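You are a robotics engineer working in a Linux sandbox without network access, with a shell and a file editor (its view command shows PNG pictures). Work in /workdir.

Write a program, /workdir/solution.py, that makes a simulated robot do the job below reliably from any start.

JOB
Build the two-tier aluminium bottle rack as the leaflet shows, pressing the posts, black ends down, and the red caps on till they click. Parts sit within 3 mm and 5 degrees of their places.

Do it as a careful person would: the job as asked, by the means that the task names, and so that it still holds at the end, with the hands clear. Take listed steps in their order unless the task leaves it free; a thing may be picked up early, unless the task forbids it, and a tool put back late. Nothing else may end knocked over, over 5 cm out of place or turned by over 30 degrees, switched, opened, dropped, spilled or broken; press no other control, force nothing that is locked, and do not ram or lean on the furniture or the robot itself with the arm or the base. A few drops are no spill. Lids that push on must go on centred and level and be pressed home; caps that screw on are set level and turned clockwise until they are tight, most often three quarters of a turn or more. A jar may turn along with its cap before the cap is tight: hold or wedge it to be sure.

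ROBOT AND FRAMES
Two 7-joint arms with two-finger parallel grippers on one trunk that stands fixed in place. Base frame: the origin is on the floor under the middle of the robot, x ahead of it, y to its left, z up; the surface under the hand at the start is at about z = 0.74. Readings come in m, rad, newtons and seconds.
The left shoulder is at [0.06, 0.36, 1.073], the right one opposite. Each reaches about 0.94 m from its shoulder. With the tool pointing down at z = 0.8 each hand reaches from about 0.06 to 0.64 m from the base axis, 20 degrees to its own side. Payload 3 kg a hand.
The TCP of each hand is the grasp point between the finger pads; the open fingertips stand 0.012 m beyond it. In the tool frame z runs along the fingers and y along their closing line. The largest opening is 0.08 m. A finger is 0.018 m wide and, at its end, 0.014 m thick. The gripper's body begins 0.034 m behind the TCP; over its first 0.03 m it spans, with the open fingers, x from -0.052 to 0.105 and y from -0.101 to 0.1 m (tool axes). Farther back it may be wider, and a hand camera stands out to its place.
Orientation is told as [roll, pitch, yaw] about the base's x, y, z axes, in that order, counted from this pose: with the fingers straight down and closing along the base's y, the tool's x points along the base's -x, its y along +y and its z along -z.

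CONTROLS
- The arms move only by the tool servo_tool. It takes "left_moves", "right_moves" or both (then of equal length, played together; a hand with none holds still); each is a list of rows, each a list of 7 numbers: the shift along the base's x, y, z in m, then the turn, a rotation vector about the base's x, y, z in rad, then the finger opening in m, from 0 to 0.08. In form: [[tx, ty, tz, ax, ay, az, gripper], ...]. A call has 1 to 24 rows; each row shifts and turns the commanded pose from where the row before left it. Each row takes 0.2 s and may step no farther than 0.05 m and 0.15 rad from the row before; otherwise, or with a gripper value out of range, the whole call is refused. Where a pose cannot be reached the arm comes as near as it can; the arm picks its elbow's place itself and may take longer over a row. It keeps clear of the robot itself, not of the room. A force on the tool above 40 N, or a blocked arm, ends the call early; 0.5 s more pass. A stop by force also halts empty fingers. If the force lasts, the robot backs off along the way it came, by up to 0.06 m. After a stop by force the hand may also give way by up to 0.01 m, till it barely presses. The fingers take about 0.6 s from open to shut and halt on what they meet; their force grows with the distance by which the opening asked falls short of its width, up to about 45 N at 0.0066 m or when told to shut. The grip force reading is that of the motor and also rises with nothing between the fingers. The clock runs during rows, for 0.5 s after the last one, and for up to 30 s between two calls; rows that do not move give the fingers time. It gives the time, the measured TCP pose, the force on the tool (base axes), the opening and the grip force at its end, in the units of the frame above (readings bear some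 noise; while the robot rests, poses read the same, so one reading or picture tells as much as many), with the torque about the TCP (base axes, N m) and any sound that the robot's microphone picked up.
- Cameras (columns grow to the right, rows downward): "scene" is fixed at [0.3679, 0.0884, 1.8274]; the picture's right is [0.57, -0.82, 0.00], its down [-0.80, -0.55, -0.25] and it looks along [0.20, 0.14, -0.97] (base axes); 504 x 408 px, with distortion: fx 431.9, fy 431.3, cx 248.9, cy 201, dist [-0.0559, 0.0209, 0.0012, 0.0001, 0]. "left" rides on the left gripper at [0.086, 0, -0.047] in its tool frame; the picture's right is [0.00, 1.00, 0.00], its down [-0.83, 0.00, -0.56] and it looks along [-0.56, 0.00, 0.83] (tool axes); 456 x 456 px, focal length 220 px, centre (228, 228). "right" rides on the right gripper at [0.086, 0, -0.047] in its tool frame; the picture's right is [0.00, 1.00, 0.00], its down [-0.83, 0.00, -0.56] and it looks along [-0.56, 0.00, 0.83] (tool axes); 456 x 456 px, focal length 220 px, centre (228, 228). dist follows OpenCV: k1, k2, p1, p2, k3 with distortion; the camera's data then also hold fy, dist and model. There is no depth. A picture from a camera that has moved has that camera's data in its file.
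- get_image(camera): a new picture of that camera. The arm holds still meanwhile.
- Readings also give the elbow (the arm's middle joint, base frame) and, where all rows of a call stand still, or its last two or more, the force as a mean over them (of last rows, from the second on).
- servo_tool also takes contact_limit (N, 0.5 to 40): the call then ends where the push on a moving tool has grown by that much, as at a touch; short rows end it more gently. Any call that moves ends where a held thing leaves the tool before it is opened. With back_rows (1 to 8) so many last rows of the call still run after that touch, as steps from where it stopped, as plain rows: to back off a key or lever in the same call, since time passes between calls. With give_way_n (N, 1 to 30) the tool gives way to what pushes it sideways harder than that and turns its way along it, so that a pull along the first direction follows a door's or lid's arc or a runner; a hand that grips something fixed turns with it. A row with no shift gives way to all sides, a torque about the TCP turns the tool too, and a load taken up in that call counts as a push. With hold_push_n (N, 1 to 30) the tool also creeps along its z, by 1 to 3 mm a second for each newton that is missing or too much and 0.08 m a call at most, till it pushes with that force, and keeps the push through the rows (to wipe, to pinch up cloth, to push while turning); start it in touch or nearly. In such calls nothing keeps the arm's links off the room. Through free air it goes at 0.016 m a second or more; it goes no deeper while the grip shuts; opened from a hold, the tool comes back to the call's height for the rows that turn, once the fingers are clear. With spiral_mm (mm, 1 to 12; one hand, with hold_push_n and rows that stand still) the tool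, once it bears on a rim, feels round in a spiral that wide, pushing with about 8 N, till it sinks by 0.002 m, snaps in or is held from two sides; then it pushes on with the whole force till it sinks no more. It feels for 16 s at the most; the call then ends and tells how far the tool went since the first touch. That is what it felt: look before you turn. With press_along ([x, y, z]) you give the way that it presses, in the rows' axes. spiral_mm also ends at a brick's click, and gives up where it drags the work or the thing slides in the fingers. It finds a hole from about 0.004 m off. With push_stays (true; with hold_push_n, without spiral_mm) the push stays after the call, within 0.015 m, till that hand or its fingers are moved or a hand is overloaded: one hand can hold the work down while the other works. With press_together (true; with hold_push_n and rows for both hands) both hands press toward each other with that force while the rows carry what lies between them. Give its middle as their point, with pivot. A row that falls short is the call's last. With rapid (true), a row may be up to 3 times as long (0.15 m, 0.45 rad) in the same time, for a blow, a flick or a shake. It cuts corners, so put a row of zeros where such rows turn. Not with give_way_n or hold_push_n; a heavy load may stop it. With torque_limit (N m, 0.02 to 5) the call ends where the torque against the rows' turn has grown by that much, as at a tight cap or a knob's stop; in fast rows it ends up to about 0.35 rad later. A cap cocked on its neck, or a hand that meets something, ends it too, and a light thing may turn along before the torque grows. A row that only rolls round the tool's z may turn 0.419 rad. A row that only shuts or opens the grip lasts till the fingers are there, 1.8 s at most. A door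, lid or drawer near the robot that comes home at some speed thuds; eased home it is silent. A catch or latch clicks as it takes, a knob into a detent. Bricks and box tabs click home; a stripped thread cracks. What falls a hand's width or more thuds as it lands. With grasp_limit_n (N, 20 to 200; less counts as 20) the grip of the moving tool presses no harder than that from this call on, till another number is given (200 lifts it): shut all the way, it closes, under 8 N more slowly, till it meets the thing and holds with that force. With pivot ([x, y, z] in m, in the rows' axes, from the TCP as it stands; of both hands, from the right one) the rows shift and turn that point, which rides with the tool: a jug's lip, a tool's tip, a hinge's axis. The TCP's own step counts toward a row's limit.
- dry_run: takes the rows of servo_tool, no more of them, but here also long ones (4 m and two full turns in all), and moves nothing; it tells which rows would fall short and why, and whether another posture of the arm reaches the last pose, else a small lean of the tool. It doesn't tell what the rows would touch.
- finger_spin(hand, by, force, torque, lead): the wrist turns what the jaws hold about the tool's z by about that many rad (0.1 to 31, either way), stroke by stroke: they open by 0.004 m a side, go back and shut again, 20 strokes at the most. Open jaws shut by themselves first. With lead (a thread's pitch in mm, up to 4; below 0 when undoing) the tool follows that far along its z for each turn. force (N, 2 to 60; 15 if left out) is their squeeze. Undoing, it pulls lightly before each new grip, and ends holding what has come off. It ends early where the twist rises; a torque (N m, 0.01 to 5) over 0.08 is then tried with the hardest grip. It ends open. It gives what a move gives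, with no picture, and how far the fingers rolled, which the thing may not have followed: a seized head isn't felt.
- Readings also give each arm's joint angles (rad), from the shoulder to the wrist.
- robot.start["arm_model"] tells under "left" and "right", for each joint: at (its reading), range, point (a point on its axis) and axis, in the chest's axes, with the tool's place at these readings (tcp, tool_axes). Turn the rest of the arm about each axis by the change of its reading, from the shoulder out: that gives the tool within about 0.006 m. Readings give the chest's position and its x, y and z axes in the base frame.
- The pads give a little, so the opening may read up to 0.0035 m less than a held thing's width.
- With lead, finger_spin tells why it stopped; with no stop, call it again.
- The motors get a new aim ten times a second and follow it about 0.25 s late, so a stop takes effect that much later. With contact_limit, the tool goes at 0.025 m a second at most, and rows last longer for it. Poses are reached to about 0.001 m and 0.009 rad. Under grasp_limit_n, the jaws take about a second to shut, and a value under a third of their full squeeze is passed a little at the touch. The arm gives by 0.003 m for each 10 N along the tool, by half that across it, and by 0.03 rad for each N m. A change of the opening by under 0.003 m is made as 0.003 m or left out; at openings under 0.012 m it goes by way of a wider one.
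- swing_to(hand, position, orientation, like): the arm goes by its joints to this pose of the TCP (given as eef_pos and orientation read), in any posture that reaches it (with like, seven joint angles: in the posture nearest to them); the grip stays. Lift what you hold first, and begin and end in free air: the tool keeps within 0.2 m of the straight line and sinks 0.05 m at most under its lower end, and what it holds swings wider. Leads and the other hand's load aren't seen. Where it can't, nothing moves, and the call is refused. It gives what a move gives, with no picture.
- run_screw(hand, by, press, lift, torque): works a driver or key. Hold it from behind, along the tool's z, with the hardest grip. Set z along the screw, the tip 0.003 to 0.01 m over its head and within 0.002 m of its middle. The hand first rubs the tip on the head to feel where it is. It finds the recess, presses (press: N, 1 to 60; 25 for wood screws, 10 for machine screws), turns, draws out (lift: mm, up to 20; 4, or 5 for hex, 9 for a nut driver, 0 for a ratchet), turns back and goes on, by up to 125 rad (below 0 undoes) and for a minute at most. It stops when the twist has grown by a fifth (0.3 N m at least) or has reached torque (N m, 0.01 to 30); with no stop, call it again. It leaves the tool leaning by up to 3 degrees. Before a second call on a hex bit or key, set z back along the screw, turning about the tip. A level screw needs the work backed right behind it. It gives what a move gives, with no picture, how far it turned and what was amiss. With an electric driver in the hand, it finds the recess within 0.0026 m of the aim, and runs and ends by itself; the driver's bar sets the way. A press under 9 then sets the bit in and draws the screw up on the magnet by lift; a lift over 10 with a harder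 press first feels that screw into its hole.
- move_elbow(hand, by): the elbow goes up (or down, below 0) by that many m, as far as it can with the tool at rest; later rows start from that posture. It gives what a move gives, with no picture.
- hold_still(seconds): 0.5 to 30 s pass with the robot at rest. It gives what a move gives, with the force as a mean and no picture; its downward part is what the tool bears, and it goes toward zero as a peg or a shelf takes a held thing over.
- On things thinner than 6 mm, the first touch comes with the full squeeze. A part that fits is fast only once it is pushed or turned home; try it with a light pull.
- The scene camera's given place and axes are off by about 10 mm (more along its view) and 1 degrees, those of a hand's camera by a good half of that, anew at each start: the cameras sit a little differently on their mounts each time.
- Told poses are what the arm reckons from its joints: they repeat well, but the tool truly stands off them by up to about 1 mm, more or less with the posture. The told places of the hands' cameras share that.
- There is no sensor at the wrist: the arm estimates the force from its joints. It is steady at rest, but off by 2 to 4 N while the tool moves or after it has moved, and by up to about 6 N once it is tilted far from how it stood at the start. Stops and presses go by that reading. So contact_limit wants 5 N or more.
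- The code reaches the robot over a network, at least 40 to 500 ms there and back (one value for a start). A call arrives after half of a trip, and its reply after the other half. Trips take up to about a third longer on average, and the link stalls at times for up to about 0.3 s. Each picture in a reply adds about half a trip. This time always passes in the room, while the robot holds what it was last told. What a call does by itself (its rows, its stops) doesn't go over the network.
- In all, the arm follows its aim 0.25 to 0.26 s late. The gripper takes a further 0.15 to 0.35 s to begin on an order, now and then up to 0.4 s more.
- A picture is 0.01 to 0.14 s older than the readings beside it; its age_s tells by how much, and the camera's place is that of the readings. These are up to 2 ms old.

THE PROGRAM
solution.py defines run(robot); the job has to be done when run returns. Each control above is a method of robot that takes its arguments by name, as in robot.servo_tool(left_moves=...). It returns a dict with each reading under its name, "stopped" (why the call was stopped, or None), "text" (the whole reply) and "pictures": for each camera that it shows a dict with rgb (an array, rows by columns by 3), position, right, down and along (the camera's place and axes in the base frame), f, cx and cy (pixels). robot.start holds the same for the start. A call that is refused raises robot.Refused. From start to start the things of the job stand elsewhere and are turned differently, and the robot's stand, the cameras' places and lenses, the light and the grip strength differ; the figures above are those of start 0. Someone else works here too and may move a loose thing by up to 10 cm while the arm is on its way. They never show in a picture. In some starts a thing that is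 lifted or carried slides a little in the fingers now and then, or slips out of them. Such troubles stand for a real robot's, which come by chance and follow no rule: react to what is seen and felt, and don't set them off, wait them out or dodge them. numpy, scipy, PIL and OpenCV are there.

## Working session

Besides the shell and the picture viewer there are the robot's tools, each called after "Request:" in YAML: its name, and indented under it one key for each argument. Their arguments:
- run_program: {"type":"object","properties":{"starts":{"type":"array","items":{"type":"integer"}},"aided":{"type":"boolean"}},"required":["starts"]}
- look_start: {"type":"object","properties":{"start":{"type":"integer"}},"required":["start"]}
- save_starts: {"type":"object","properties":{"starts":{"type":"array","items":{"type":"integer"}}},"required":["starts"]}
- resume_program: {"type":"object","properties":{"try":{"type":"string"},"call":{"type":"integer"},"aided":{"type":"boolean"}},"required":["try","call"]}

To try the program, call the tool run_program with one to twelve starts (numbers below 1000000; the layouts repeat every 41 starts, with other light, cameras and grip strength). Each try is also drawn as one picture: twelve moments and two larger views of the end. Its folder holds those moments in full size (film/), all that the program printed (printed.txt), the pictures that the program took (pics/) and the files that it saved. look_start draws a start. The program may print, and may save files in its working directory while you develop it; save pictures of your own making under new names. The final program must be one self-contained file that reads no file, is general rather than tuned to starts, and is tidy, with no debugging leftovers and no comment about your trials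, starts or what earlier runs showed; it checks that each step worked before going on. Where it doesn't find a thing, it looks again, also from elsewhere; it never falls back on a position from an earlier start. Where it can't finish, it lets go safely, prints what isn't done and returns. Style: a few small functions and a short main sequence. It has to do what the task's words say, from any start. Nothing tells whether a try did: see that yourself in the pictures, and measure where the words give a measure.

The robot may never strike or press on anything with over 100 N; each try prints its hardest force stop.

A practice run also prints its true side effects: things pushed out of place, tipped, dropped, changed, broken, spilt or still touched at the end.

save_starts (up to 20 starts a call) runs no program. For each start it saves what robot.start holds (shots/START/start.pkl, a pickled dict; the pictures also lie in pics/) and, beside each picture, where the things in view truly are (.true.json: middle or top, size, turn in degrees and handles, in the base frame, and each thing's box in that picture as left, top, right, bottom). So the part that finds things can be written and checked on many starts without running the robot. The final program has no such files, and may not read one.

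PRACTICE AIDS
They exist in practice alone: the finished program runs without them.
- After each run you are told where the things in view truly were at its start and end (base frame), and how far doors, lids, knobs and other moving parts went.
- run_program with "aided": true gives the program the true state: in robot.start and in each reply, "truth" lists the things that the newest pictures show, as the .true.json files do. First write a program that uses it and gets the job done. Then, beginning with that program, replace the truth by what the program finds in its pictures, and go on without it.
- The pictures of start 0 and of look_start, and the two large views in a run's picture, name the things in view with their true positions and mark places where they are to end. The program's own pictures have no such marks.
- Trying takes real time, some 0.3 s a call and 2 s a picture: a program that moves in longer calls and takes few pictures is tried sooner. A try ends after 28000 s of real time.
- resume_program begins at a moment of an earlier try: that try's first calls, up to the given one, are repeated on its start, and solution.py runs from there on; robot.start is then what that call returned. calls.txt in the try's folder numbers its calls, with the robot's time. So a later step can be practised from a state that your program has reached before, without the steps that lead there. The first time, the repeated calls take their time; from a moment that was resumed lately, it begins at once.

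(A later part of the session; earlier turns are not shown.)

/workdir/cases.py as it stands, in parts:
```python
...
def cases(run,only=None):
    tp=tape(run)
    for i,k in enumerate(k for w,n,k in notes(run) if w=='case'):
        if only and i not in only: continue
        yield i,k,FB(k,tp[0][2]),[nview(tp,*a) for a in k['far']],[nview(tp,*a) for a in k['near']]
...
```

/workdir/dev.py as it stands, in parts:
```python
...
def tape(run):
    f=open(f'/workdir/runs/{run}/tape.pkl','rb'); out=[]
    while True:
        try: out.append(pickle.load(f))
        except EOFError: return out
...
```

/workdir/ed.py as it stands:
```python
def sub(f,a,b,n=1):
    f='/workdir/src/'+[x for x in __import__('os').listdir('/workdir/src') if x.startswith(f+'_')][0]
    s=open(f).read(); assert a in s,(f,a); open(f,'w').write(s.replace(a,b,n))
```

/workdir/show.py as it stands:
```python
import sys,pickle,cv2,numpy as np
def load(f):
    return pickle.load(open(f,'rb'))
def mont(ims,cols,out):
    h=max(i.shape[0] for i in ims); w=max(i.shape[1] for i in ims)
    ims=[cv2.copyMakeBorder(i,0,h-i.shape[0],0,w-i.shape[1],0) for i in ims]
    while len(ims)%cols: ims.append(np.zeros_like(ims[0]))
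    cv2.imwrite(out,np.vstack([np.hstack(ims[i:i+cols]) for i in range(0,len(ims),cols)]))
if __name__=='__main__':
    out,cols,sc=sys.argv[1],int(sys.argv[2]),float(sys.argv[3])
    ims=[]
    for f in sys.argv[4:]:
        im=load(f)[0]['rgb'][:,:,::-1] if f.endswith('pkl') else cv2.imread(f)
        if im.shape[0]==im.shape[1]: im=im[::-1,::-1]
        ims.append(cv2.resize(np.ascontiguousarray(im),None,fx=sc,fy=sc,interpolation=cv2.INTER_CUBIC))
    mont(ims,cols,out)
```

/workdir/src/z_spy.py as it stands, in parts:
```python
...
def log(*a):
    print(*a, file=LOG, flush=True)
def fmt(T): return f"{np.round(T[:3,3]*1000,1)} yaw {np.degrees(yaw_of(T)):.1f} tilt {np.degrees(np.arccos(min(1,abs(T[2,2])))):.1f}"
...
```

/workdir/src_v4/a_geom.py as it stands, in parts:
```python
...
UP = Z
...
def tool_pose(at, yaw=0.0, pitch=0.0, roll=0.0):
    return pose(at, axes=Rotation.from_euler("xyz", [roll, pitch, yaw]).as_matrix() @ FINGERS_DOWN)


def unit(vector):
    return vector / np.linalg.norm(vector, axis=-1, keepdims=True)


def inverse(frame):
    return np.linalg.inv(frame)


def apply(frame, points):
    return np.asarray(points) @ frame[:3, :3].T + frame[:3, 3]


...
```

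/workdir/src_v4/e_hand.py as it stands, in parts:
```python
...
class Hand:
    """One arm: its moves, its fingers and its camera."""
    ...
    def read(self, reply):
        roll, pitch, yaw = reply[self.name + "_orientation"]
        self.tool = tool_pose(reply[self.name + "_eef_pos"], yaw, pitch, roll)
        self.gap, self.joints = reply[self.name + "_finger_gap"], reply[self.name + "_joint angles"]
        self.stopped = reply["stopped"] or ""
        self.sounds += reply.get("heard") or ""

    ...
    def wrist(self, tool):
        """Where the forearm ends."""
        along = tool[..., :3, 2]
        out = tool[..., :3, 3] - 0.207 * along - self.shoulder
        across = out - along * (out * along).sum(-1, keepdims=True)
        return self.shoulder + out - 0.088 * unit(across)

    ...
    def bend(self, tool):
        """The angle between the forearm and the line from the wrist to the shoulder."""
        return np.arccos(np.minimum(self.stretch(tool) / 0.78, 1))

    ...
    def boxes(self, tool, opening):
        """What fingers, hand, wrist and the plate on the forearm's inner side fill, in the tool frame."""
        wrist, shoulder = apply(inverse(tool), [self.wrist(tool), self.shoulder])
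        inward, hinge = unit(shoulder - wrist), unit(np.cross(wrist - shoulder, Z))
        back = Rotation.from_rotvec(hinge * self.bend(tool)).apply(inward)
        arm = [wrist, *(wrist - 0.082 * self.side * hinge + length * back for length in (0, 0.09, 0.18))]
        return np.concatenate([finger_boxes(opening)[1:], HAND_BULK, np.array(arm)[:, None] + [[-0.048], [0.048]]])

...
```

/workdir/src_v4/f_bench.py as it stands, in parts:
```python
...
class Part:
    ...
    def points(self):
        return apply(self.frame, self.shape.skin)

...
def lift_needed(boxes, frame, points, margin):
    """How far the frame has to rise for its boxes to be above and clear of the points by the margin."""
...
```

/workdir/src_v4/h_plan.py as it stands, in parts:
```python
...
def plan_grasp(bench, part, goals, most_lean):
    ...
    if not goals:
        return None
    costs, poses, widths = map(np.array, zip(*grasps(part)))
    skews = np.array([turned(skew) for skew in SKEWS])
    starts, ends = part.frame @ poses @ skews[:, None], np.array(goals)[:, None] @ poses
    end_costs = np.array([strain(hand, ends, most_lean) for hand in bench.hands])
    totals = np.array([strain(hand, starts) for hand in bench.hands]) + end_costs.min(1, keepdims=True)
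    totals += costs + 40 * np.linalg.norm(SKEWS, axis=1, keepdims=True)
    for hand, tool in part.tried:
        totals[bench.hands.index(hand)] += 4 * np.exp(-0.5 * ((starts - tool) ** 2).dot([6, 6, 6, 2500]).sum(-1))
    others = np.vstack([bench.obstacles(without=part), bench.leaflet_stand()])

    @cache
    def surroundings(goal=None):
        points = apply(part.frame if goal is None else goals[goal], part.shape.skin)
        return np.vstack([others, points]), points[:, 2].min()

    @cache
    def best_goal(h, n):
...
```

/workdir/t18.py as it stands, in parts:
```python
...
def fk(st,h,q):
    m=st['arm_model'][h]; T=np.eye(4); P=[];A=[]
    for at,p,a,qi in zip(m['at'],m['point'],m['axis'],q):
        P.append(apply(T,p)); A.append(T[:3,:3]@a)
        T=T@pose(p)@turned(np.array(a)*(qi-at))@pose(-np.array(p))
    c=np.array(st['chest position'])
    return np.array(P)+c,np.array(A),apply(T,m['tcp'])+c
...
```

```bash
cd /workdir && ls runs | tail -12; cat ev2.sh; cat cases.py; for s in 22 36 38 39 19; do echo "== $s"; ./ev2.sh 024_start$s 150 | grep -v '^PICK.*\[0. 0. 0.\].*leans 0.0[0-9]* 0.0' | tail -22; done
```

```text
022_start28
022_start32
022_start34
023_start16
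023_start17
023_start32
023_start34
024_start19
024_start22
024_start36
024_start38
024_start39
#!/bin/bash
grep '^PICK\|^INJ\|^SEEK near\|^   truth\|^TROUBLE\|^PLACED\|^DRY\|^EXC\|leant\|short' runs/$1/log.txt | grep -v '^relocate\|^SEEK far' | sed 's/  */ /g; s/\[ /[/g; s/ yaw [-0-9.]* tilt [0-9.]* \[0. 0. 0.\]//; s/corner //; s/TROUBLE the/T:/; s/0\.0[23][0-9]* leans//' | cut -c1-${2:-170}
from dev import *
import dev
BYNAME['label']=LABEL
class FB(Bench):
    def __init__(s,k,start):
        class R: pass
        r=R(); r.start=start; Bench.__init__(s,r)
        for n,T in k['things']:
            if n=='rack' or n=='base frame' and k['built']:
                s.rack=Part(BASE,T)
                for m,P in k['built']: s.add_to_rack(BYNAME[m],P)
            elif n=='rim': s.tray=Part(TRAY,T,'tray')
            else: s.loose.append(Part(BYNAME[n],T))
def cases(run,only=None):
    tp=tape(run)
    for i,k in enumerate(k for w,n,k in notes(run) if w=='case'):
        if only and i not in only: continue
        yield i,k,FB(k,tp[0][2]),[nview(tp,*a) for a in k['far']],[nview(tp,*a) for a in k['near']]
def crop(v,items,sc=3,half=50):
    im=draw(v,items,sc=sc); s,T=items[0]
    c=((455-v.project(apply(T,s.middle))[0]+0.5)*sc).astype(int); h=int(half*sc)
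    im=cv2.copyMakeBorder(im,h,h,h,h,0); c=np.clip(c,0,int(456*sc))
    return im[c[1]:c[1]+2*h,c[0]:c[0]+2*h]
if __name__=='__main__':
    ims=[]
    for a in sys.argv[1:]:
        run,*only=a.split(':')
        for i,k,b,far,near in cases(run,[int(x) for x in only]):
            sh=BYNAME.get(k['kind'],BASE); V=near or far; big=sh.half.max()>0.045
            for v in (V[1],V[-2]):
                im=crop(v,[(sh,k['found'])],*((1,130) if big else (2,65))); cv2.putText(im,f'{run[9:]}:{i}',(3,14),0,0.5,(0,255,255)); ims.append(im)
    mont(ims,6,'m.jpg')
== 22
DRY every row is in reach
PLACED short rail [0.1 0.1 -0.3 -0.8 0.6 -3.6] ''
PICK short rail right [0. 0. 15.5]  0.0 0.0 goal [377.1 291. 869.1] yaw -177.3 tilt 0.2
PLACED short rail [-0.4 -0. -0.8 -1.2 1.7 -0.1] ''
PICK shelf left [0. 0. 20.]  0.01 0.0 goal [381.9 181. 890.1] yaw 92.5 tilt 0.1
PLACED shelf [1.3 -0. 0.3 -1.8 3.4 -2. ] ''
PICK red cap right [0. 0. 23.]  0.0 0.0 goal [337.6 67.8 893.2] yaw -87.2 tilt 0.2
T: red cap is not where it was
SEEK near 6 0.72 0.7 [619.3 -124.2 756.3] yaw -140.9 tilt 2.4 [-0.03 0.03 1. ]
PICK red cap right [0. 0. 23.] yaw -180.0 tilt 0.0 [0. 0. 0.1] 0.05600000000000001 leans 0.04 0.0 goal [337.6 67.8 893.2] yaw -177.2 tilt 0.2
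PLACED red cap [-0.4 0.5 -0.1 -6. -5.4 4.1] 'snap'
PICK red cap right [0. 0. 23.]  0.0 0.01 goal [328.9 288.1 893.1] yaw -87.4 tilt 0.3
T: red cap is not where it was
SEEK near 6 0.68 0.7 [571.1 -127.5 755.9] yaw -127.5 tilt 1.9 [0.01 0.03 1. ]
PICK red cap right [0. 0. 23.]  0.03 0.01 goal [328.9 288.1 893.1] yaw -177.4 tilt 0.3
PLACED red cap [-0.5 0.3 -0.4 -5.1 -2.1 2.9] 'snap'
PICK short post right [0. 0. 37.5]  0.0 0.01 goal [437.7 73.4 894. ] yaw -87.4 tilt 0.3
PLACED short post [0.6 1.1 -0.1 -1.3 -1.9 0.6] 'snap'
PICK short post right [0. 0. 32.]  0.0 0.0 goal [430.2 292.2 892.6] yaw -88.1 tilt 0.3
PLACED short post [-0.3 0.6 -1.5 5.5 -0.5 -3.2] 'snap'
PICK guard rail right [30. 0. 29.]  0.0 0.0 goal [431.6 182.7 922. ] yaw -87.7 tilt 0.2
PLACED guard rail [-0.2 -0.4 0.4 -1.6 -2.7 -2.8] ''
== 36
INJECTED DROP
T: red cap left the fingers
SEEK near 6 0.72 0.76 [449.6 45.3 777.2] yaw -140.5 tilt 88.7 [1. -0.07 0.02]
PICK red cap right [0. 0. 23.]  0.0 0.0 goal [439.3 193.4 892.1] yaw -90.1 tilt 0.1
INJECTED DROP
T: red cap left the fingers
SEEK near 6 0.75 0.59 [525.1 -37.9 755.6] yaw 2.1 tilt 0.7 [-0.01 0.01 1. ]
PICK red cap right [0. 0. 16.5]  0.01 0.0 goal [439.3 193.4 892.1] yaw 179.9 tilt 0.1
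PLACED red cap [-0.4 0.5 -0.5 -7.6 -10.7 4.5] 'snap'
TROUBLE no red cap can be taken
SEEK near 6 0.66 0.74 [449.4 45. 777.6] yaw 65.1 tilt 88.6 [0.05 -1. 0.02]
TROUBLE no red cap can be taken
SEEK near 6 0.61 0.8 [449.7 45.4 777.8] yaw -151.4 tilt 89.0 [0.08 1. 0.02]
TROUBLE no red cap can be taken
SEEK near 6 0.72 0.72 [450.1 45.6 777.8] yaw -139.7 tilt 89.9 [1. -0.03 0. ]
TROUBLE no red cap can be taken
SEEK near 6 0.71 0.73 [449.5 45.3 777.5] yaw -140.7 tilt 89.9 [1. -0.06 -0. ]
TROUBLE no red cap can be taken
SEEK near 6 0.71 0.75 [449.4 45.2 777.5] yaw 44.7 tilt 89.7 [0.06 -1. 0.01]
TROUBLE no red cap can be taken
SEEK near 6 0.69 0.74 [449.7 45.5 777.6] yaw -139.4 tilt 87.6 [1. -0.07 -0.04]
TROUBLE no red cap can be taken
== 38
PLACED long post [-0.5 0.5 0.9 3.8 11.8 1.8] 'snap'
PICK long post right [0. 0. 90.5]  0.2 0.2 goal [336.1 293. 767.8] yaw -89.2 tilt 0.1
INJECTED DROP
T: long post left the fingers
SEEK near 6 0.69 0.81 [684. 46.3 754.8] yaw 88.5 tilt 89.9 [-1. -0.01 0. ]
 truth [0.683, 0.046, 0.754] 11.0 90
TROUBLE no long post can be taken
SEEK near 6 0.69 0.8 [683.9 46.3 754.7] yaw 88.5 tilt 89.8 [-1. 0. 0.]
 truth [0.683, 0.046, 0.754] 11.0 90
TROUBLE no long post can be taken
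SEEK near 6 0.68 0.81 [684. 46.4 754.7] yaw 88.5 tilt 89.9 [-1. -0. 0.]
 truth [0.683, 0.046, 0.754] 11.0 90
TROUBLE no long post can be taken
SEEK near 6 0.69 0.79 [683.9 46.2 754.8] yaw 88.5 tilt 89.9 [-1. -0.01 0. ]
 truth [0.683, 0.046, 0.754] 11.0 90
TROUBLE no long post can be taken
SEEK near 6 0.69 0.8 [684.1 46.4 754.7] yaw 88.4 tilt 89.9 [-1. -0.01 0. ]
 truth [0.683, 0.046, 0.754] 11.0 90
TROUBLE no long post can be taken
SEEK near 6 0.7 0.81 [683.9 46.3 754.8] yaw 88.5 tilt 89.9 [-1. -0. 0.]
 truth [0.683, 0.046, 0.754] 11.0 90
TROUBLE no long post can be taken
== 39
 move left [562.1 -171.5 825.8] yaw 2.9 tilt 36.2 err [0. 1.2 -1.4 0. 2. -0. ] gap 0.0337 #636 t=1182.3 F=[0.4, 0.5, -0.9] the left forearm leant on s
SEEK near 6 0.77 0.72 [569.3 -166.7 754.8] yaw -101.4 tilt 89.7 [-0. 1. 0.01]
PICK short post left [0. 12. 32.] yaw 90.0 tilt 55.6 [-0.1 0. 0. ]  0.6 0.97 goal [630. 214.1 740. ] yaw -150.0 tilt 0.0
DRY every row is in reach
 move left [560.1 -175.1 784.8] yaw 2.2 tilt 35.2 err [-0.7 -8.5 20.3 -21.1 -9.3 -9.5] gap 0.0337 {'contact_limit': 8} #684 t=1277.5 F=[1.6, 1.1, -1.8
 move left [560.2 -174.8 785.1] yaw 2.2 tilt 35.2 err [0.1 0.3 0.3 -0. 0. 0. ] gap 0.0337 #685 t=1278.6 F=[1.8, 1.5, -2.2] the left forearm leant on s
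T: fingers missed the short post
 move left [561. -173. 823.7] yaw 2.4 tilt 35.2 err [0.8 1.8 -1.4 4.1 -0. 2.9] gap 0.0337 #686 t=1280.4 F=[1.9, 1.4, -0.8] the left forearm leant on s
SEEK near 6 0.76 0.72 [569.3 -166.5 754.5] yaw -0.5 tilt 89.7 [1. 0.01 0.01]
PICK short post left [12. 0. 32.] yaw -0.0 tilt 55.6 [-0.1 0. 0. ]  0.6 0.97 goal [630. 214.1 740. ] yaw -60.0 tilt 0.0
DRY every row is in reach
 move left [561.4 -172.8 784. ] yaw 2.8 tilt 35.6 err [0.8 -6.3 19.6 -13.5 -11.3 -0.5] gap 0.0337 {'contact_limit': 8} #736 t=1384.0 F=[-0.2, 1.4, -0.
 move left [561.8 -172.7 784.3] yaw 2.8 tilt 35.5 err [0.4 0.1 0.3 -1.6 0. -1.2] gap 0.0337 #737 t=1385.1 F=[1.2, 1.5, -1.2] the left forearm leant on
T: fingers missed the short post
 move left [563. -170.5 822.9] yaw 3.0 tilt 35.5 err [1.2 2.2 -1.4 3.3 1. 3.3] gap 0.0337 #738 t=1386.7 F=[0.3, 0.6, -1.8] the left forearm leant on s
SEEK near 6 0.77 0.71 [569.4 -166.5 754.8] yaw -0.5 tilt 89.7 [1. 0.01 0.01]
PICK short post left [12. 0. 32.] yaw -0.0 tilt 55.6 [-0.1 0. 0. ]  0.6 0.97 goal [630. 214.1 740. ] yaw -60.0 tilt 0.0
DRY every row is in reach
 move left [561.8 -172.4 784.1] yaw 2.9 tilt 35.4 err [1.3 -6.2 19.4 -16.8 -9.9 1.2] gap 0.0337 {'contact_limit': 8} #786 t=1481.9 F=[0.7, 0.5, 0.5] t
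 move left [561.8 -172.4 784. ] yaw 2.9 tilt 35.4 err [0. 0. -0.1 0. -0. 0. ] gap 0.0337 #787 t=1482.9 F=[0.9, 0.6, 0.4] the left forearm leant on som
T: fingers missed the short post
 move left [562.6 -171.3 823.6] yaw 2.9 tilt 35.3 err [0.8 1.1 -0.4 1.6 2. 1.1] gap 0.0337 #788 t=1484.5 F=[1.0, 0.2, -1.2] the left forearm leant on 
== 19
 truth [0.408, 0.106, 0.778] -30.0 90
PICK short rail right [0. 0. 15.5]  0.0 0.01 goal [396.1 34.5 870.9] yaw -179.6 tilt 0.5
PLACED short rail [0.2 -0.4 0.1 -2.4 4.8 4.1] ''
TROUBLE no short rail can be taken
SEEK near 6 0.71 0.81 [407.7 106.2 777.4] yaw -64.0 tilt 87.5 [-0.03 -1. -0.04]
 truth [0.408, 0.106, 0.778] -30.0 90
TROUBLE no short rail can be taken
SEEK near 6 0.81 0.8 [407.4 105.9 778.1] yaw -30.1 tilt 1.7 [0.03 0.01 1. ]
 truth [0.408, 0.106, 0.778] -30.0 90
TROUBLE no short rail can be taken
SEEK near 6 0.82 0.82 [407.6 105.8 778.2] yaw -30.2 tilt 1.3 [0.02 0.01 1. ]
 truth [0.408, 0.106, 0.778] -30.0 90
TROUBLE no short rail can be taken
SEEK near 6 0.71 0.79 [407.8 105.3 777.7] yaw -127.7 tilt 89.9 [-0.02 -1. 0. ]
 truth [0.408, 0.106, 0.778] -30.0 90
TROUBLE no short rail can be taken
SEEK near 6 0.69 0.82 [407.6 105.3 777.7] yaw 175.8 tilt 88.6 [0.01 -1. -0.02]
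 truth [0.408, 0.106, 0.778] -30.0 90
TROUBLE no short rail can be taken
SEEK near 6 0.76 0.8 [407.3 105.8 778.1] yaw -30.2 tilt 1.8 [0.02 -0.03 1. ]
 truth [0.408, 0.106, 0.778] -30.0 90
TROUBLE no short rail can be taken
```

```bash
cd /workdir && grep -h -o 'the [a-z]* [a-z]* leant on.*' runs/024_start39/log.txt | sort | uniq -c | cut -c1-260; grep -n 'INJ\|SEEK near\|^PICK\|TROUBLE' runs/024_start39/log.txt | tail -32 | head -12 | cut -c1-200; grep -n 'leant' runs/024_start39/log.txt | head -3 | cut -c1-420; ls runs/024_start39 | grep -v '^o[0-9]' ; ./ev2.sh 024_start22 150 | grep -B3 -A3 'T:\|INJ' | head -60
```

```text
      2 the left forearm leant on something, up to 14 N | hardest press of base, trunk or arm so far: 46 N
      1 the left forearm leant on something, up to 15 N | hardest press of base, trunk or arm so far: 46 N
      1 the left forearm leant on something, up to 45 N | hardest press of base, trunk or arm so far: 46 N | stopped in row 6 (left hand): the arm was blocked (forearm on something outside); the commanded pose is now the measured one
      1 the left forearm leant on something, up to 46 N | hardest press of base, trunk or arm so far: 45 N | stopped in row 6 (left hand): the arm was blocked (forearm on something outside); the commanded pose is now the measured one
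      3 the left forearm leant on something, up to 46 N | hardest press of base, trunk or arm so far: 46 N | stopped in row 6 (left hand): the arm was blocked (forearm on something outside); the commanded pose is now the measured one
      1 the left forearm leant on something, up to 46 N | hardest press of base, trunk or arm so far: 46 N | stopped in row 7 (left hand): the arm was blocked (forearm on something outside); the commanded pose is now the measured one
      2 the left forearm leant on something, up to 5 N | hardest press of base, trunk or arm so far: 46 N
      1 the left forearm leant on something, up to 6 N | hardest press of base, trunk or arm so far: 45 N
      2 the left forearm leant on something, up to 6 N | hardest press of base, trunk or arm so far: 46 N
      1 the left forearm leant on something, up to 7 N | hardest press of base, trunk or arm so far: 45 N
      2 the left forearm leant on something, up to 7 N | hardest press of base, trunk or arm so far: 46 N
      1 the left forearm leant on something, up to 8 N | hardest press of base, trunk or arm so far: 46 N
651:INJECTED DROP
653:TROUBLE the long rail left the fingers
700:SEEK near 6 0.77 0.75 [383.1   0.6 789.6] yaw -87.7 tilt 12.4 [ 0.21  0.01 -0.98]
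707:PICK long rail left [-90.    0.    1.5] yaw -0.0 tilt 40.1 [0. 0. 0.] 0.034 leans 0.92 0.87 goal [625.1 222.7 839.5] yaw -60.0 tilt 90.0
739:PICK long rail left [21.9  0.  17.9] yaw -0.0 tilt 21.2 [0. 0. 0.] 0.034 leans 1.2 0.37 goal [337.8  73.  868.9] yaw -89.8 tilt 0.2
790:PICK short rail right [ 0.   0.  15.5] yaw -180.0 tilt 0.0 [0. 0. 0.] 0.034 leans 0.0 0.01 goal [387.6 -37.2 866.9] yaw -179.9 tilt 0.3
845:PICK short rail right [ 0.   0.  15.5] yaw -180.0 tilt 0.0 [0. 0. 0.] 0.034 leans 0.0 0.0 goal [387.3 184.1 869.2] yaw -179.5 tilt 0.1
895:PICK shelf left [ 0.  0. 20.] yaw -90.0 tilt 0.0 [0. 0. 0.] 0.02 leans 0.01 0.01 goal [388.7  73.5 889. ] yaw 90.3 tilt 0.3
942:PICK red cap right [ 0.  0. 23.] yaw 90.0 tilt 0.0 [0. 0. 0.] 0.034 leans 0.0 0.0 goal [337.8 -36.9 891.6] yaw -89.6 tilt 0.2
994:PICK red cap right [ 0.  0. 23.] yaw 90.0 tilt 0.0 [0. 0. 0.] 0.034 leans 0.0 0.0 goal [337.3 183.4 893.8] yaw -89.6 tilt 0.2
1048:PICK short post right [ 0.   0.  37.5] yaw 90.0 tilt 0.0 [0. 0. 0.] 0.034 leans 0.0 0.0 goal [439.4 -35.8 893.8] yaw -89.7 tilt 0.2
1066:INJECTED DROP
1159:  move left [ 560.3 -172.9  786.9] yaw 2.8 tilt 35.1 err [ -0.6  -6.6  22.4 -18.   -7.1   0.4] gap 0.0337 {'contact_limit': 8} #533 t=980.3 F=[0.9, 2.7, -1.3] the left forearm leant on something, up to 46 N | hardest press of base, trunk or arm so far: 45 N | stopped in row 6 (left hand): the arm was blocked (forearm on something outside); the commanded pose is now the measured one
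1160:  move left [ 560.7 -173.1  787. ] yaw 2.7 tilt 35.2 err [ 0.4 -0.2  0.1 -1.6 -2.  -2.1] gap 0.0337  #534 t=981.3 F=[1.2, 2.2, -1.1] the left forearm leant on something, up to 7 N | hardest press of base, trunk or arm so far: 45 N
1162:  move left [ 561.5 -172.7  825.9] yaw 2.8 tilt 35.1 err [ 0.8  0.4 -1.1  2.4  2.   1.7] gap 0.0337  #535 t=983.7 F=[0.4, 0.4, -1.3] the left forearm leant on something, up to 6 N | hardest press of base, trunk or arm so far: 45 N
calls.txt
film
film.png
log.txt
notes.pkl
pics
printed.txt
solution.py
tape.pkl
PICK base frame left [0. -50. 22.5]  0.0 0.0 goal [387.1 184. 740. ] yaw 90.0 tilt 0.0
INJECTED DROP
T: base frame left the fingers
SEEK near 6 0.75 0.8 [537.9 270.8 767.5] yaw -24.6 tilt 0.2 [0. -0. 1.]
 truth [0.537, 0.272, 0.765] 155.0 0
PICK base frame right [0. -50. 22.5]  0.0 0.0 goal [387.1 184. 740. ] yaw 90.0 tilt 0.0
PICK shelf left [0. 0. 20.]  0.01 0.0 goal [388.4 182. 764.6] yaw 90.2 tilt 0.0
INJECTED DROP
T: shelf left the fingers
SEEK near 6 0.88 0.88 [535. 588.9 773.8] yaw -70.5 tilt 9.2 [0.07 0.15 0.99]
 truth [0.534, 0.59, 0.772] 109.0 9
PICK shelf left [0. 0. 20.]  0.16 0.0 goal [388.4 182. 764.6] yaw -89.8 tilt 0.0
PLACED shelf [0.4 -0.3 0.6 -2.5 2.4 1. ] ''
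PICK long post right [0. 0. 87.5]  0.0 0.0 goal [438.6 71.8 768.6] yaw -89.5 tilt 0.2
INJECTED DROP
T: long post left the fingers
SEEK near 6 0.58 0.79 [737.7 -39.9 794.8] yaw 87.7 tilt 0.2 [-0. 0. 1.]
 truth [0.736, -0.039, 0.794] -92.0 0
PICK long post right [0. 0. 82.]  0.0 0.0 goal [438.6 71.8 768.6] yaw 0.5 tilt 0.2
--
PLACED long rail [0.3 0.4 -0.2 0.3 -2.2 -5. ] ''
PICK long rail right [25. 0. 15.5]  0.0 0.0 goal [337.6 183.2 869.3] yaw -90.2 tilt 0.2
PLACED long rail [-1.8 -0.7 0.2 6.2 91.8 3.4] ''
T: long rail is not home
SEEK near 6 0.69 0.87 [336.7 181.6 878.1] yaw 104.5 tilt 88.7 [0.01 -1. -0.02]
 truth [0.336, 0.183, 0.878] -90.0 0
PICK long rail left [-25. 8.5 10. ]  0.59 0.97 goal [370. -66.2 839.5] yaw 90.0 tilt 90.0
--
DRY every row is in reach
PICK long rail right [25. 0. 15.5]  0.0 0.0 goal [337.6 182.6 869. ] yaw -90.0 tilt 0.3
PICK long rail right [25. 0. 15.5]  0.0 0.0 goal [337.6 182.6 869. ] yaw -90.0 tilt 0.3
T: long rail would not go in
SEEK near 6 0.88 0.74 [369.9 -75.8 750.3] yaw 78.9 tilt 90.0 [0. 1. 0.]
 truth [0.368, -0.075, 0.75] -179.0 90
PICK long rail right [-25. 8.5 10. ]  0.6 0.97 goal [600.2 324. 839.5] yaw 180.0 tilt 90.0
--
PICK long rail right [-25. 0. 15.5]  0.0 0.0 goal [332.4 178.2 869. ] yaw 92.6 tilt 0.2
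PLACED long rail [-0.5 -0.2 -0.5 6. -1.5 -1.3] ''
PICK short rail right [0. 0. 15.5]  0.0 0.0 goal [387.5 70.8 869.5] yaw -177.5 tilt 0.3
INJECTED DROP
T: short rail left the fingers
SEEK near 6 0.72 0.8 [500.6 -82.5 761.3] yaw -92.4 tilt 82.4 [0.14 0.98 -0.13]
 truth [0.499, -0.082, 0.761] -47.0 98
PICK short rail right [0. 5.5 10. ]  0.48 0.97 goal [370. -85.9 779.5] yaw -90.0 tilt 90.0
--
PICK shelf left [0. 0. 20.]  0.01 0.0 goal [381.9 181. 890.1] yaw 92.5 tilt 0.1
PLACED shelf [1.3 -0. 0.3 -1.8 3.4 -2. ] ''
PICK red cap right [0. 0. 23.]  0.0 0.0 goal [337.6 67.8 893.2] yaw -87.2 tilt 0.2
T: red cap is not where it was
SEEK near 6 0.72 0.7 [619.3 -124.2 756.3] yaw -140.9 tilt 2.4 [-0.03 0.03 1. ]
PICK red cap right [0. 0. 23.] yaw -180.0 tilt 0.0 [0. 0. 0.1] 0.05600000000000001 leans 0.04 0.0 goal [337.6 67.8 893.2] yaw -177.2 tilt 0.2
PLACED red cap [-0.4 0.5 -0.1 -6. -5.4 4.1] 'snap'
PICK red cap right [0. 0. 23.]  0.0 0.01 goal [328.9 288.1 893.1] yaw -87.4 tilt 0.3
T: red cap is not where it was
SEEK near 6 0.68 0.7 [571.1 -127.5 755.9] yaw -127.5 tilt 1.9 [0.01 0.03 1. ]
PICK red cap right [0. 0. 23.]  0.03 0.01 goal [328.9 288.1 893.1] yaw -177.4 tilt 0.3
PLACED red cap [-0.5 0.3 -0.4 -5.1 -2.1 2.9] 'snap'
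```

```bash
cd /workdir && python3 - <<'E'
import glob,re
for f in sorted(glob.glob('runs/*/log.txt')):
    L=open(f).read().split('\n')
    for i,l in enumerate(L):
        if 'left the fingers' in l and l.startswith('TROUBLE') and not any('INJECTED' in x for x in L[max(0,i-4):i]):
            j=max(k for k in range(i) if L[k].startswith('PICK'))
            mv=[re.search(r'\[(.*?)\].*gap (\S+).*t=(\S+)',x).groups() for x in L[j:i] if x.startswith('  move')]
            g=[k for k,m in enumerate(mv) if float(m[1])<0.03 and k>1]
            print(f.split('/')[1],l[8:30], '|', ' ; '.join(f"{re.sub(' +',' ',m[0].strip())} g{m[1]} t{m[2]}" for m in mv[-3:]), '|', next((x[:60] for x in L[i:] if x.startswith('SEEK near')),''))
E
```

```text
(no output)
```

```bash
cd /workdir && cat dev.py t18.py; cat t17.py; cat plan_all.py
```

```text
import glob,pickle,sys,time,json
for f in sorted(glob.glob('/workdir/src/[a-y]_*.py')): exec(compile(open(f).read(),f,'exec'))
from show import mont
np.set_printoptions(linewidth=200,suppress=True,precision=2)
def loadv(f,mount=np.eye(4)):
    p,t,P,R,g=pickle.load(open(f,'rb')); return View(p,pose(P,axes=R),g,mount)
def draw(v,items,sc=2,gamma=0.7):
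    im=cv2.resize(np.clip(255*(v.rgb[:,:,::-1]/255)**gamma,0,255).astype(np.uint8),None,fx=sc,fy=sc,interpolation=cv2.INTER_CUBIC)
    for k,(s,T) in enumerate(items):
        P=apply(T,s.points); ok=v.shows(P,items); px=(v.project(P[ok])[0]+0.5)*sc-0.5
        for u,w in px: cv2.circle(im,(int(round(u)),int(round(w))),1 if sc>2.5 else 0,[(0,255,0),(0,255,255),(255,0,255)][k%3],-1)
    return im[::-1,::-1].copy()
def truth(i):
    T={}
    for f in glob.glob(f'/workdir/shots/{i}/pics/*.true.json'):
        for t in json.load(open(f))['things']: T[(t['name'],tuple(t['centre']))]=t
    return lambda n:[t for k,t in sorted(T.items()) if k[0]==n]
def fmt(T): return f"{np.round(T[:3,3]*1000,1)} yaw {np.degrees(yaw_of(T)):.1f} tilt {np.degrees(np.arccos(min(1,abs(T[2,2])))):.1f}"
def tape(run):
    f=open(f'/workdir/runs/{run}/tape.pkl','rb'); out=[]
    while True:
        try: out.append(pickle.load(f))
        except EOFError: return out
def tview(tp,n,mount):
    name,kw,r=tp[n]; h=kw['camera']
    pic=r['pictures'][h]
    while h+'_orientation' not in r: n-=1; r=tp[n][2]
    ro,pi,ya=r[h+'_orientation']
    return View(pic,tool_pose(r[h+'_eef_pos'],ya,pi,ro),r[h+'_finger_gap'],mount)
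def mnt(*v): return nudged(np.eye(4),np.array(v)*1e-3)
def log(*a): print(*a)
def notes(run):
    f=open(f'/workdir/runs/{run}/notes.pkl','rb'); out=[]
    while True:
        try: out.append(pickle.load(f))
        except EOFError: return out
def nview(tp,n,camera):
    v=tview(tp,n,np.eye(4)); v.camera=camera; return v
BYNAME={k.name:s for s,k in KINDS.items()}
from dev import *
tp=tape('018_start16'); st=tp[0][2]
def fk(st,h,q):
    m=st['arm_model'][h]; T=np.eye(4); P=[];A=[]
    for at,p,a,qi in zip(m['at'],m['point'],m['axis'],q):
        P.append(apply(T,p)); A.append(T[:3,:3]@a)
        T=T@pose(p)@turned(np.array(a)*(qi-at))@pose(-np.array(p))
    c=np.array(st['chest position'])
    return np.array(P)+c,np.array(A),apply(T,m['tcp'])+c
if __name__=='__main__':
  print(st['arm_model']['right'].keys(), st['arm_model']['right']['range'])
  for n in (353,398,444):
    r=tp[n][2]; P,A,t=fk(st,'right',r['right_joint angles'])
    print(n,r['right_joint angles'],r['right_elbow'],r['right_eef_pos'],np.round(t,3))
    for i in (3,4,5,6): print('  j',i+1,np.round(P[i],3),np.round(A[i],2))
    ro,pi,ya=r['right_orientation']; T=tool_pose(r['right_eef_pos'],ya,pi,ro)
    class R: start=st
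    print('  my wrist',np.round(Hand(R,'right').wrist(T),3))
from cases import *
from plan_all import first
def simulate(b,part,place,tag=''):
    out=[]; t0=time.time()
    for step in range(6):
        p,pl,direct=first(b,part.shape,alike(part.shape,b.rack.frame@place))
        if p is None: out.append('NONE'); break
        t=p.frame@pl.grasp@pl.skew
        out.append(f"{pl.hand.name[0]} g{np.round(pl.grasp[:3,3]*1000).astype(int)} s{gaps(pl.skew,np.eye(4))[1]:.1f} {lean_of(t):.1f}/{lean_of(pl.goal@pl.grasp):.1f} up{np.round(pl.goal[2,:3],1)}".replace('  ',' ').replace('. ',' ').replace('-0 ','0 '))
        if direct: break
        u=pl.goal[2,:3]; k=np.abs(u).argmax(); up=np.eye(3)[k]*np.sign(u[k])
        R=Rotation.align_vectors([UP],[pl.goal[:3,:3]@up])[0].as_matrix()@pl.goal[:3,:3]
        m=apply(pl.goal,p.shape.middle); F=pose(m,axes=R)@pose(-p.shape.middle); F[2,3]+=TABLE-apply(F,p.shape.points)[:,2].min(); p.frame=F
    print(tag,' > '.join(out),f'{time.time()-t0:.0f}s',flush=True)
if __name__=='__main__':
    i,k,b,far,near=next(cases('017_start5',[7]))
    b.loose=[p for p in b.loose if p.shape is not LONG_RAIL]
    p=Part(LONG_RAIL,k['found']); p.strayed=True; b.loose.append(p)
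    simulate(b,p,pose((0,-.05,.128)))
    b.loose.remove(p); keep=b.loose
    for sh,place,ups in ((LONG_RAIL,pose((0,-.05,.128)),[Y]),(SHORT_RAIL,pose((.11,0,.128),np.pi/2),[Y,-Z]),(GUARD,pose((0,.05,.179)),[Y,-Z]),(CAP,pose((.11,-.05,.152)),[X,-Z]),(SHORT_POST,pose((.11,.05,.152)),[X,-Z])):
        for up in ups:
            b.loose=[q for q in keep if q.shape is not sh]; p=Part(sh,np.eye(4)); p.strayed=True; b.loose.append(p)
            p.frame=free_places(b,p,up)[1]; simulate(b,p,place,f'{p.name} {up}')
from dev import *
import sys
class R: pass
def mk(i):
    r=R(); r.start=pickle.load(open(f'shots/{i}/start.pkl','rb')); b=Bench(r); t=truth(i)
    g=t('back guard rail')
    if not g: return None
    g=g[0]; yaw=np.radians(g['yaw']); yaw=wrapped(yaw+np.pi/2,np.pi)-np.pi/2
    tray=pose((*g['centre'][:2],TABLE+0.004),yaw); b.tray=Part(TRAY,tray,'tray')
    b.loose=[Part(s,tray@pose((x*MM,y*MM,0))) for s,x,y in TRAY_PLACES]
    for n,s in (('rack shelf',SHELF),('rack base frame',BASE)):
        for x in t(n):
            b.loose.append(Part(s,pose(np.array(x['centre'])-UP*x['size'][2]/2,np.radians(x['yaw']))))
    return b
def first(b,shape,goals):
    for part,places,lean,direct in errands(b,shape,goals):
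        pl=plan_grasp(b,part,places,lean)
        if pl: return part,pl,direct
    return None,None,None
if __name__=='__main__':
  for i in (map(int,sys.argv[1:]) if sys.argv[1:] else range(40)):
    b=mk(i)
    if not b: print(i,'no guard'); continue
    t0=time.time(); out=[]
    goal=build_place(b)
    def do(shape,goals):
        if not any(p.shape is shape for p in b.loose): return
        p,pl,direct=first(b,shape,goals)
        if pl is None: out.append(f'NO {KINDS[shape].name};'); return
        l=lean_of(pl.goal@pl.grasp); s=gaps(pl.skew,np.eye(4))[1]
        if l>0.35 or s or not direct or pl.width>0.021: out.append(f'{p.name[:7]} {pl.hand.name[0]} {l:.1f} s{s:.1f} {np.round(pl.grasp[:3,3]*1000).astype(int)}{"" if direct else " TURN"};')
        b.loose.remove(p)
    do(BASE,alike(BASE,goal))
    b.rack=Part(BASE,goal); b.add_to_rack(BASE,np.eye(4))
    for step in leaflet():
        for shape, place in sorted(step, key=lambda item: (KINDS[item[0]].name, -(b.rack.frame @ item[1])[0, 3])):
            do(shape,alike(shape,goal@place))
            b.add_to_rack(shape,place)
    print(i,f'{time.time()-t0:.0f}s',' '.join(out).replace('  ',' ').replace('  ',' '),flush=True)
```

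```bash
cd /workdir && grep -l 'left the fingers\|slipped\|held thing' runs/*/log.txt runs/*/printed.txt 2>/dev/null | tr '\n' ' ' | cut -c1-1500; echo; ls runs | wc -l; grep -h 'left the fingers' -B4 runs/018*/log.txt | cut -c1-330 | head -30
```

```text
runs/011_start3/log.txt runs/014_start8/log.txt runs/015_start14/log.txt runs/015_start9/log.txt runs/017_start31/log.txt runs/017_start5/log.txt runs/022_start34/log.txt runs/024_start19/log.txt runs/024_start22/log.txt runs/024_start36/log.txt runs/024_start38/log.txt runs/024_start39/log.txt runs/014_start8/printed.txt runs/015_start14/printed.txt runs/017_start31/printed.txt runs/017_start5/printed.txt runs/022_start34/printed.txt runs/024_start19/printed.txt runs/024_start22/printed.txt runs/024_start36/printed.txt runs/024_start38/printed.txt runs/024_start39/printed.txt 

62
```

```bash
cd /workdir && for r in 011_start3 014_start8 015_start14 015_start9 017_start31 017_start5; do echo "== $r"; grep -n 'left the fingers\|slipped\|held thing\|INJ' runs/$r/log.txt | cut -c1-260 | head -4; done; ls runs | sed 's/_start/ /' | awk '{a[$1]=a[$1]" "$2} END{for(k in a) print k, a[k]}' | sort
```

```text
== 011_start3
230:  move right [766.4  -6.4 944.1] yaw 88.0 tilt 0.1 err [ 0.4  0.6 -0.4  0.9  0.6 -0.5] gap 0.0  #103 t=186.0 F=[1.2, -0.3, -1.4] stopped in row 3 (right hand): the held thing left the tool; the commanded pose is now the measured one
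== 014_start8
1022:  move right [349.8 289.2 988.8] yaw -0.0 tilt 6.3 err [-0.4  0.2 -0.4  1.4 -3.5  1.1] gap 0.0  #433 t=685.3 F=[0.1, 1.0, 0.2] stopped in row 16 (right hand): the held thing left the tool; the commanded pose is now the measured one
1035:    raise Trouble(f"the {KINDS[self.part.shape].name} left the fingers")
1036:<run_path>.Trouble: the short post left the fingers
== 015_start14
85:  move right [547.4  94.4 882. ] yaw -5.0 tilt 0.4 err [-0.   0.3 -1.6 -1.1 -1.6  0.5] gap 0.0  #46 t=110.9 F=[1.9, 0.2, 1.2] stopped in row 3 (right hand): the held thing left the tool; the commanded pose is now the measured one
== 015_start9
280:INJECTED DROP
282:TROUBLE the long post left the fingers
336:INJECTED DROP
338:TROUBLE the corner joint left the fingers
== 017_start31
407:INJECTED DROP
409:TROUBLE the corner joint left the fingers
766:INJECTED DROP
768:TROUBLE the corner joint left the fingers
== 017_start5
151:INJECTED DROP
153:TROUBLE the shelf left the fingers
303:INJECTED DROP
305:TROUBLE the long post left the fingers
002  1
004  0
005  0
006  0
007  11 13 20 24 26 29 31 33 35 8
008  0
009  0
010  0
011  1 2 3 4 6 7
012  1
013  1
014  2 29 30 31 37 8
015  14 9
016  31 8
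017  31 5
018  10 12 15 16 17 18
019  19 21
020  21
021  22 23 25 27
022  28 32 34
023  16 17 32 34
024  19 22 36 38 39
```

```bash
cd /workdir && cat > t25.py <<'E'
from cases import *
from t18 import fk
from plan_all import first
tp=tape('024_start39'); st=tp[0][2]
r=tp[533][2]; P,A,t=fk(st,'left',r['left_joint angles'])
print(r['left_joint angles'],r['left_elbow'],r['left_eef_pos'],r['left_orientation'])
for i in (3,4,5,6): print('  j',i+1,np.round(P[i],3),np.round(A[i],2))
cs=list(cases('024_start39')); i,k,b,far,near=cs[-1]
ro,pi,ya=r['left_orientation']; T=tool_pose(r['left_eef_pos'],ya,pi,ro)
print('wrist',b.left.wrist(T)); B=b.left.boxes(T,0.034); print(np.round(apply(T,B[-4:].mean(1)),3))
print('rack',fmt(b.rack.frame)); 
for p in b.loose: print(p.name,fmt(p.frame))
pts=b.rack.points(); 
e,w=P[3],P[5]; s=np.clip((pts-e)@(w-e)/((w-e)@(w-e)),0,1); d=np.linalg.norm(pts-e-s[:,None]*(w-e),axis=1); j=d.argmin(); print(d[j],pts[j],s[j],np.linalg.norm(w-e))
print('lift',lift_needed(B,T,pts,0.002))
E
python3 t25.py; python3 cases.py 024_start38:1 024_start39:1 024_start36:3 024_start19:2 2>&1 | tail -3
```

```text
[0.703, 0.894, 0.213, 1.553, -1.211, 0.702, 1.808] [0.275, 0.155, 1.2079] [0.5603, -0.1729, 0.7869] [0.075, -0.609, 0.006]
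  j 4 [0.28 0.15 1.21] [ 0.73  0.66 -0.16]
  j 5 [ 0.46 -0.1   0.97] [-0.34  0.57  0.75]
  j 6 [ 0.46 -0.1   0.97] [ 0.81 -0.23  0.54]
  j 7 [ 0.5  -0.18  0.87] [-0.57 -0.08  0.82]
wrist [ 0.41 -0.11  0.94]
[[ 0.41 -0.11  0.94]
 [ 0.35 -0.14  0.9 ]
 [ 0.29 -0.12  0.96]
 [ 0.23 -0.09  1.02]]
rack [388.5  73.9 741.9] yaw -89.7 tilt 0.2
short post [ 756.6 -195.   745.1] yaw -91.8 tilt 0.1
guard rail [ 706.7 -125.9  744.9] yaw -91.8 tilt 0.1
0.08702683305912721 [ 0.44 -0.04  0.91] 0.9750111757343132 0.3927760939772175
lift -1.0
```

```bash
cd /workdir && cat > t26.py <<'E'
from dev import *
from t18 import fk
rows=[]
for run in sorted(glob.glob('runs/02[1-4]_start*'))+sorted(glob.glob('runs/018_start*')):
    try: tp=tape(run[5:])
    except Exception as e: continue
    st=tp[0][2]
    for name,kw,r in tp[1:]:
        if name=='servo_tool':
            h='left' if 'left_moves' in kw else 'right'
            ro,pi,ya=r[h+'_orientation']; T=tool_pose(r[h+'_eef_pos'],ya,pi,ro)
            if T[2,3]<0.95:
                P,A,t=fk(st,h,r[h+'_joint angles']); rows.append((h,T,P,A,r[h+'_joint angles']))
    del tp
pickle.dump((st,rows),open('arms.pkl','wb')); print(len(rows))
E
python3 t26.py; cat > t27.py <<'E'
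from dev import *
st,rows=pickle.load(open('arms.pkl','rb'))
class R: start=st
H={h:Hand(R,h) for h in ('left','right')}
def new(hand,tool):
    along=tool[:3,2]; flange=tool[:3,3]-0.207*along; wrist=flange
    for _ in range(3):
        inward=unit(hand.shoulder-wrist); b=np.arccos(min(1,np.linalg.norm(hand.shoulder-wrist)/0.78))
        back=np.cos(b)*inward+np.sin(b)*unit(UP-inward*inward[2])
        wrist=flange+0.088*unit(back-along*(back@along))
    return wrist,back,unit(np.cross(back,along))
out=[]
for h,T,P,A,q in rows:
    hand=H[h]; B=apply(T,hand.boxes(T,0.03)[-4:].mean(1)); w,back,hinge=new(hand,T)
    hinge_true=A[5]*np.sign(A[5]@hinge); plate=P[5]+0.082*hand.side*hinge_true
    out.append((np.arccos(-T[2,2]),abs(q[4]),abs(q[2]),np.linalg.norm(B[0]-P[5]),np.linalg.norm(w-P[5]),np.linalg.norm(B[1]-plate),np.linalg.norm(w+0.082*hand.side*hinge-plate),np.arccos(min(1,abs(back@A[4]))),np.sign(A[5]@hinge)*hand.side,q[5]))
o=np.array(out); np.set_printoptions(precision=3)
for lo,hi in ((0,.1),(.1,.3),(.3,.55),(.55,.8),(.8,1.3)):
    m=(o[:,0]>=lo)&(o[:,0]<hi); print(lo,m.sum(),'med',np.median(o[m,1:8],0),'p95',np.percentile(o[m,1:8],95,axis=0),o[m,8].mean())
E
python3 t27.py
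```

```text
Traceback (most recent call last):
  File "/workdir/t26.py", line 11, in <module>
    ro,pi,ya=r[h+'_orientation']; T=tool_pose(r[h+'_eef_pos'],ya,pi,ro)
             ~^^^^^^^^^^^^^^^^^^
KeyError: 'left_orientation'
Traceback (most recent call last):
  File "/workdir/t27.py", line 2, in <module>
    st,rows=pickle.load(open('arms.pkl','rb'))
                        ~~~~^^^^^^^^^^^^^^^^^
FileNotFoundError: [Errno 2] No such file or directory: 'arms.pkl'
```

View /workdir/m.jpg

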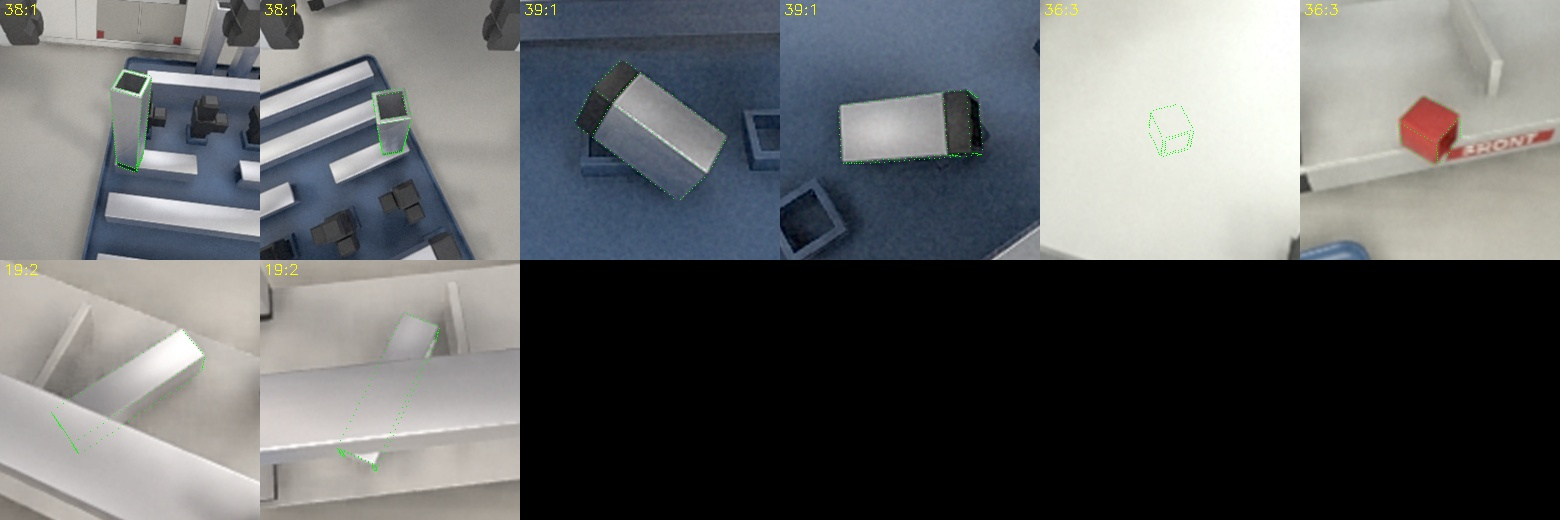

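```bash
cd /workdir && sed -i "s/if name=='servo_tool':/if name=='servo_tool' and 'left_orientation' in r:/" t26.py && python3 t26.py && python3 t27.py
```

```text
6316
0 4048 med [0.152 0.215 0.008 0.008 0.011 0.01  0.067] p95 [0.504 0.679 0.027 0.026 0.036 0.036 0.197] 0.7658102766798419
0.1 1049 med [0.258 0.258 0.014 0.008 0.019 0.011 0.072] p95 [0.865 0.946 0.048 0.036 0.065 0.05  0.292] 0.6091515729265967
0.3 494 med [0.428 0.289 0.024 0.008 0.033 0.011 0.077] p95 [1.054 0.894 0.062 0.027 0.085 0.037 0.305] 0.5870445344129555
0.55 397 med [0.374 0.838 0.023 0.037 0.032 0.051 0.393] p95 [1.208 2.248 0.059 0.092 0.081 0.126 0.567] -0.345088161209068
0.8 324 med [0.617 0.494 0.043 0.015 0.058 0.02  0.19 ] p95 [1.049 2.476 0.059 0.027 0.081 0.038 0.344] -0.3271604938271605/workdir/t27.py:16: RuntimeWarning: invalid value encountered in arccos
  out.append((np.arccos(-T[2,2]),abs(q[4]),abs(q[2]),np.linalg.norm(B[0]-P[5]),np.linalg.norm(w-P[5]),np.linalg.norm(B[1]-plate),np.linalg.norm(w+0.082*hand.side*hinge-plate),np.arccos(min(1,abs(back@A[4]))),np.sign(A[5]@hinge)*hand.side,q[5]))
```

```bash
cd /workdir && cat ed.py && python3 - <<'E'
from ed import sub
sub('e','''        wrist, shoulder = apply(inverse(tool), [self.wrist(tool), self.shoulder])
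        inward, hinge = unit(shoulder - wrist), unit(np.cross(wrist - shoulder, Z))
        back = Rotation.from_rotvec(hinge * self.bend(tool)).apply(inward)
        arm = [wrist, *(wrist - 0.082 * self.side * hinge + length * back for length in (0, 0.09, 0.18))]
''','''        inward, bend = unit(self.shoulder - self.wrist(tool)), self.bend(tool)
        forearm = (np.cos(bend) * inward + np.sin(bend) * unit(UP - inward * inward[2])) @ tool[:3, :3]
        wrist, hinge = 0.088 * unit(forearm * (1, 1, 0)) - 0.207 * Z, unit(np.cross(forearm, Z))
        arm = [wrist, *(wrist + 0.082 * self.side * hinge + length * forearm for length in (0, 0.09, 0.18))]
''')
sub('h','''    for hand, tool in part.tried:
        totals[bench.hands.index(hand)] += 4 * np.exp(-0.5 * ((starts - tool) ** 2).dot([6, 6, 6, 2500]).sum(-1))
''','''    tries = np.zeros_like(totals)
    for hand, tool in part.tried:
        tries[bench.hands.index(hand)] += np.exp(-0.5 * ((starts - tool) ** 2).dot([6, 6, 6, 2500]).sum(-1))
    totals += np.where(tries < 1.3, 4 * tries, np.inf)
''')
E
python3 t27.py 2>/dev/null; python3 t25.py | tail -3
```

```text
def sub(f,a,b,n=1):
    f='/workdir/src/'+[x for x in __import__('os').listdir('/workdir/src') if x.startswith(f+'_')][0]
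    s=open(f).read(); assert a in s,(f,a); open(f,'w').write(s.replace(a,b,n))
0 4048 med [0.152 0.215 0.008 0.008 0.01  0.01  0.067] p95 [0.504 0.679 0.026 0.026 0.036 0.036 0.197] 0.7658102766798419
0.1 1049 med [0.258 0.258 0.009 0.008 0.012 0.011 0.072] p95 [0.865 0.946 0.038 0.036 0.052 0.05  0.292] 0.6091515729265967
0.3 494 med [0.428 0.289 0.008 0.008 0.011 0.011 0.077] p95 [1.054 0.894 0.04  0.027 0.054 0.037 0.305] 0.5870445344129555
0.55 397 med [0.374 0.838 0.058 0.037 0.079 0.051 0.393] p95 [1.208 2.248 0.119 0.092 0.163 0.126 0.567] -0.345088161209068
0.8 324 med [0.617 0.494 0.011 0.015 0.015 0.02  0.19 ] p95 [1.049 2.476 0.038 0.027 0.052 0.038 0.344] -0.3271604938271605
guard rail [ 706.7 -125.9  744.9] yaw -91.8 tilt 0.1
0.08702683305912721 [ 0.44 -0.04  0.91] 0.9750111757343132 0.3927760939772175
lift 0.028420179123204495
```

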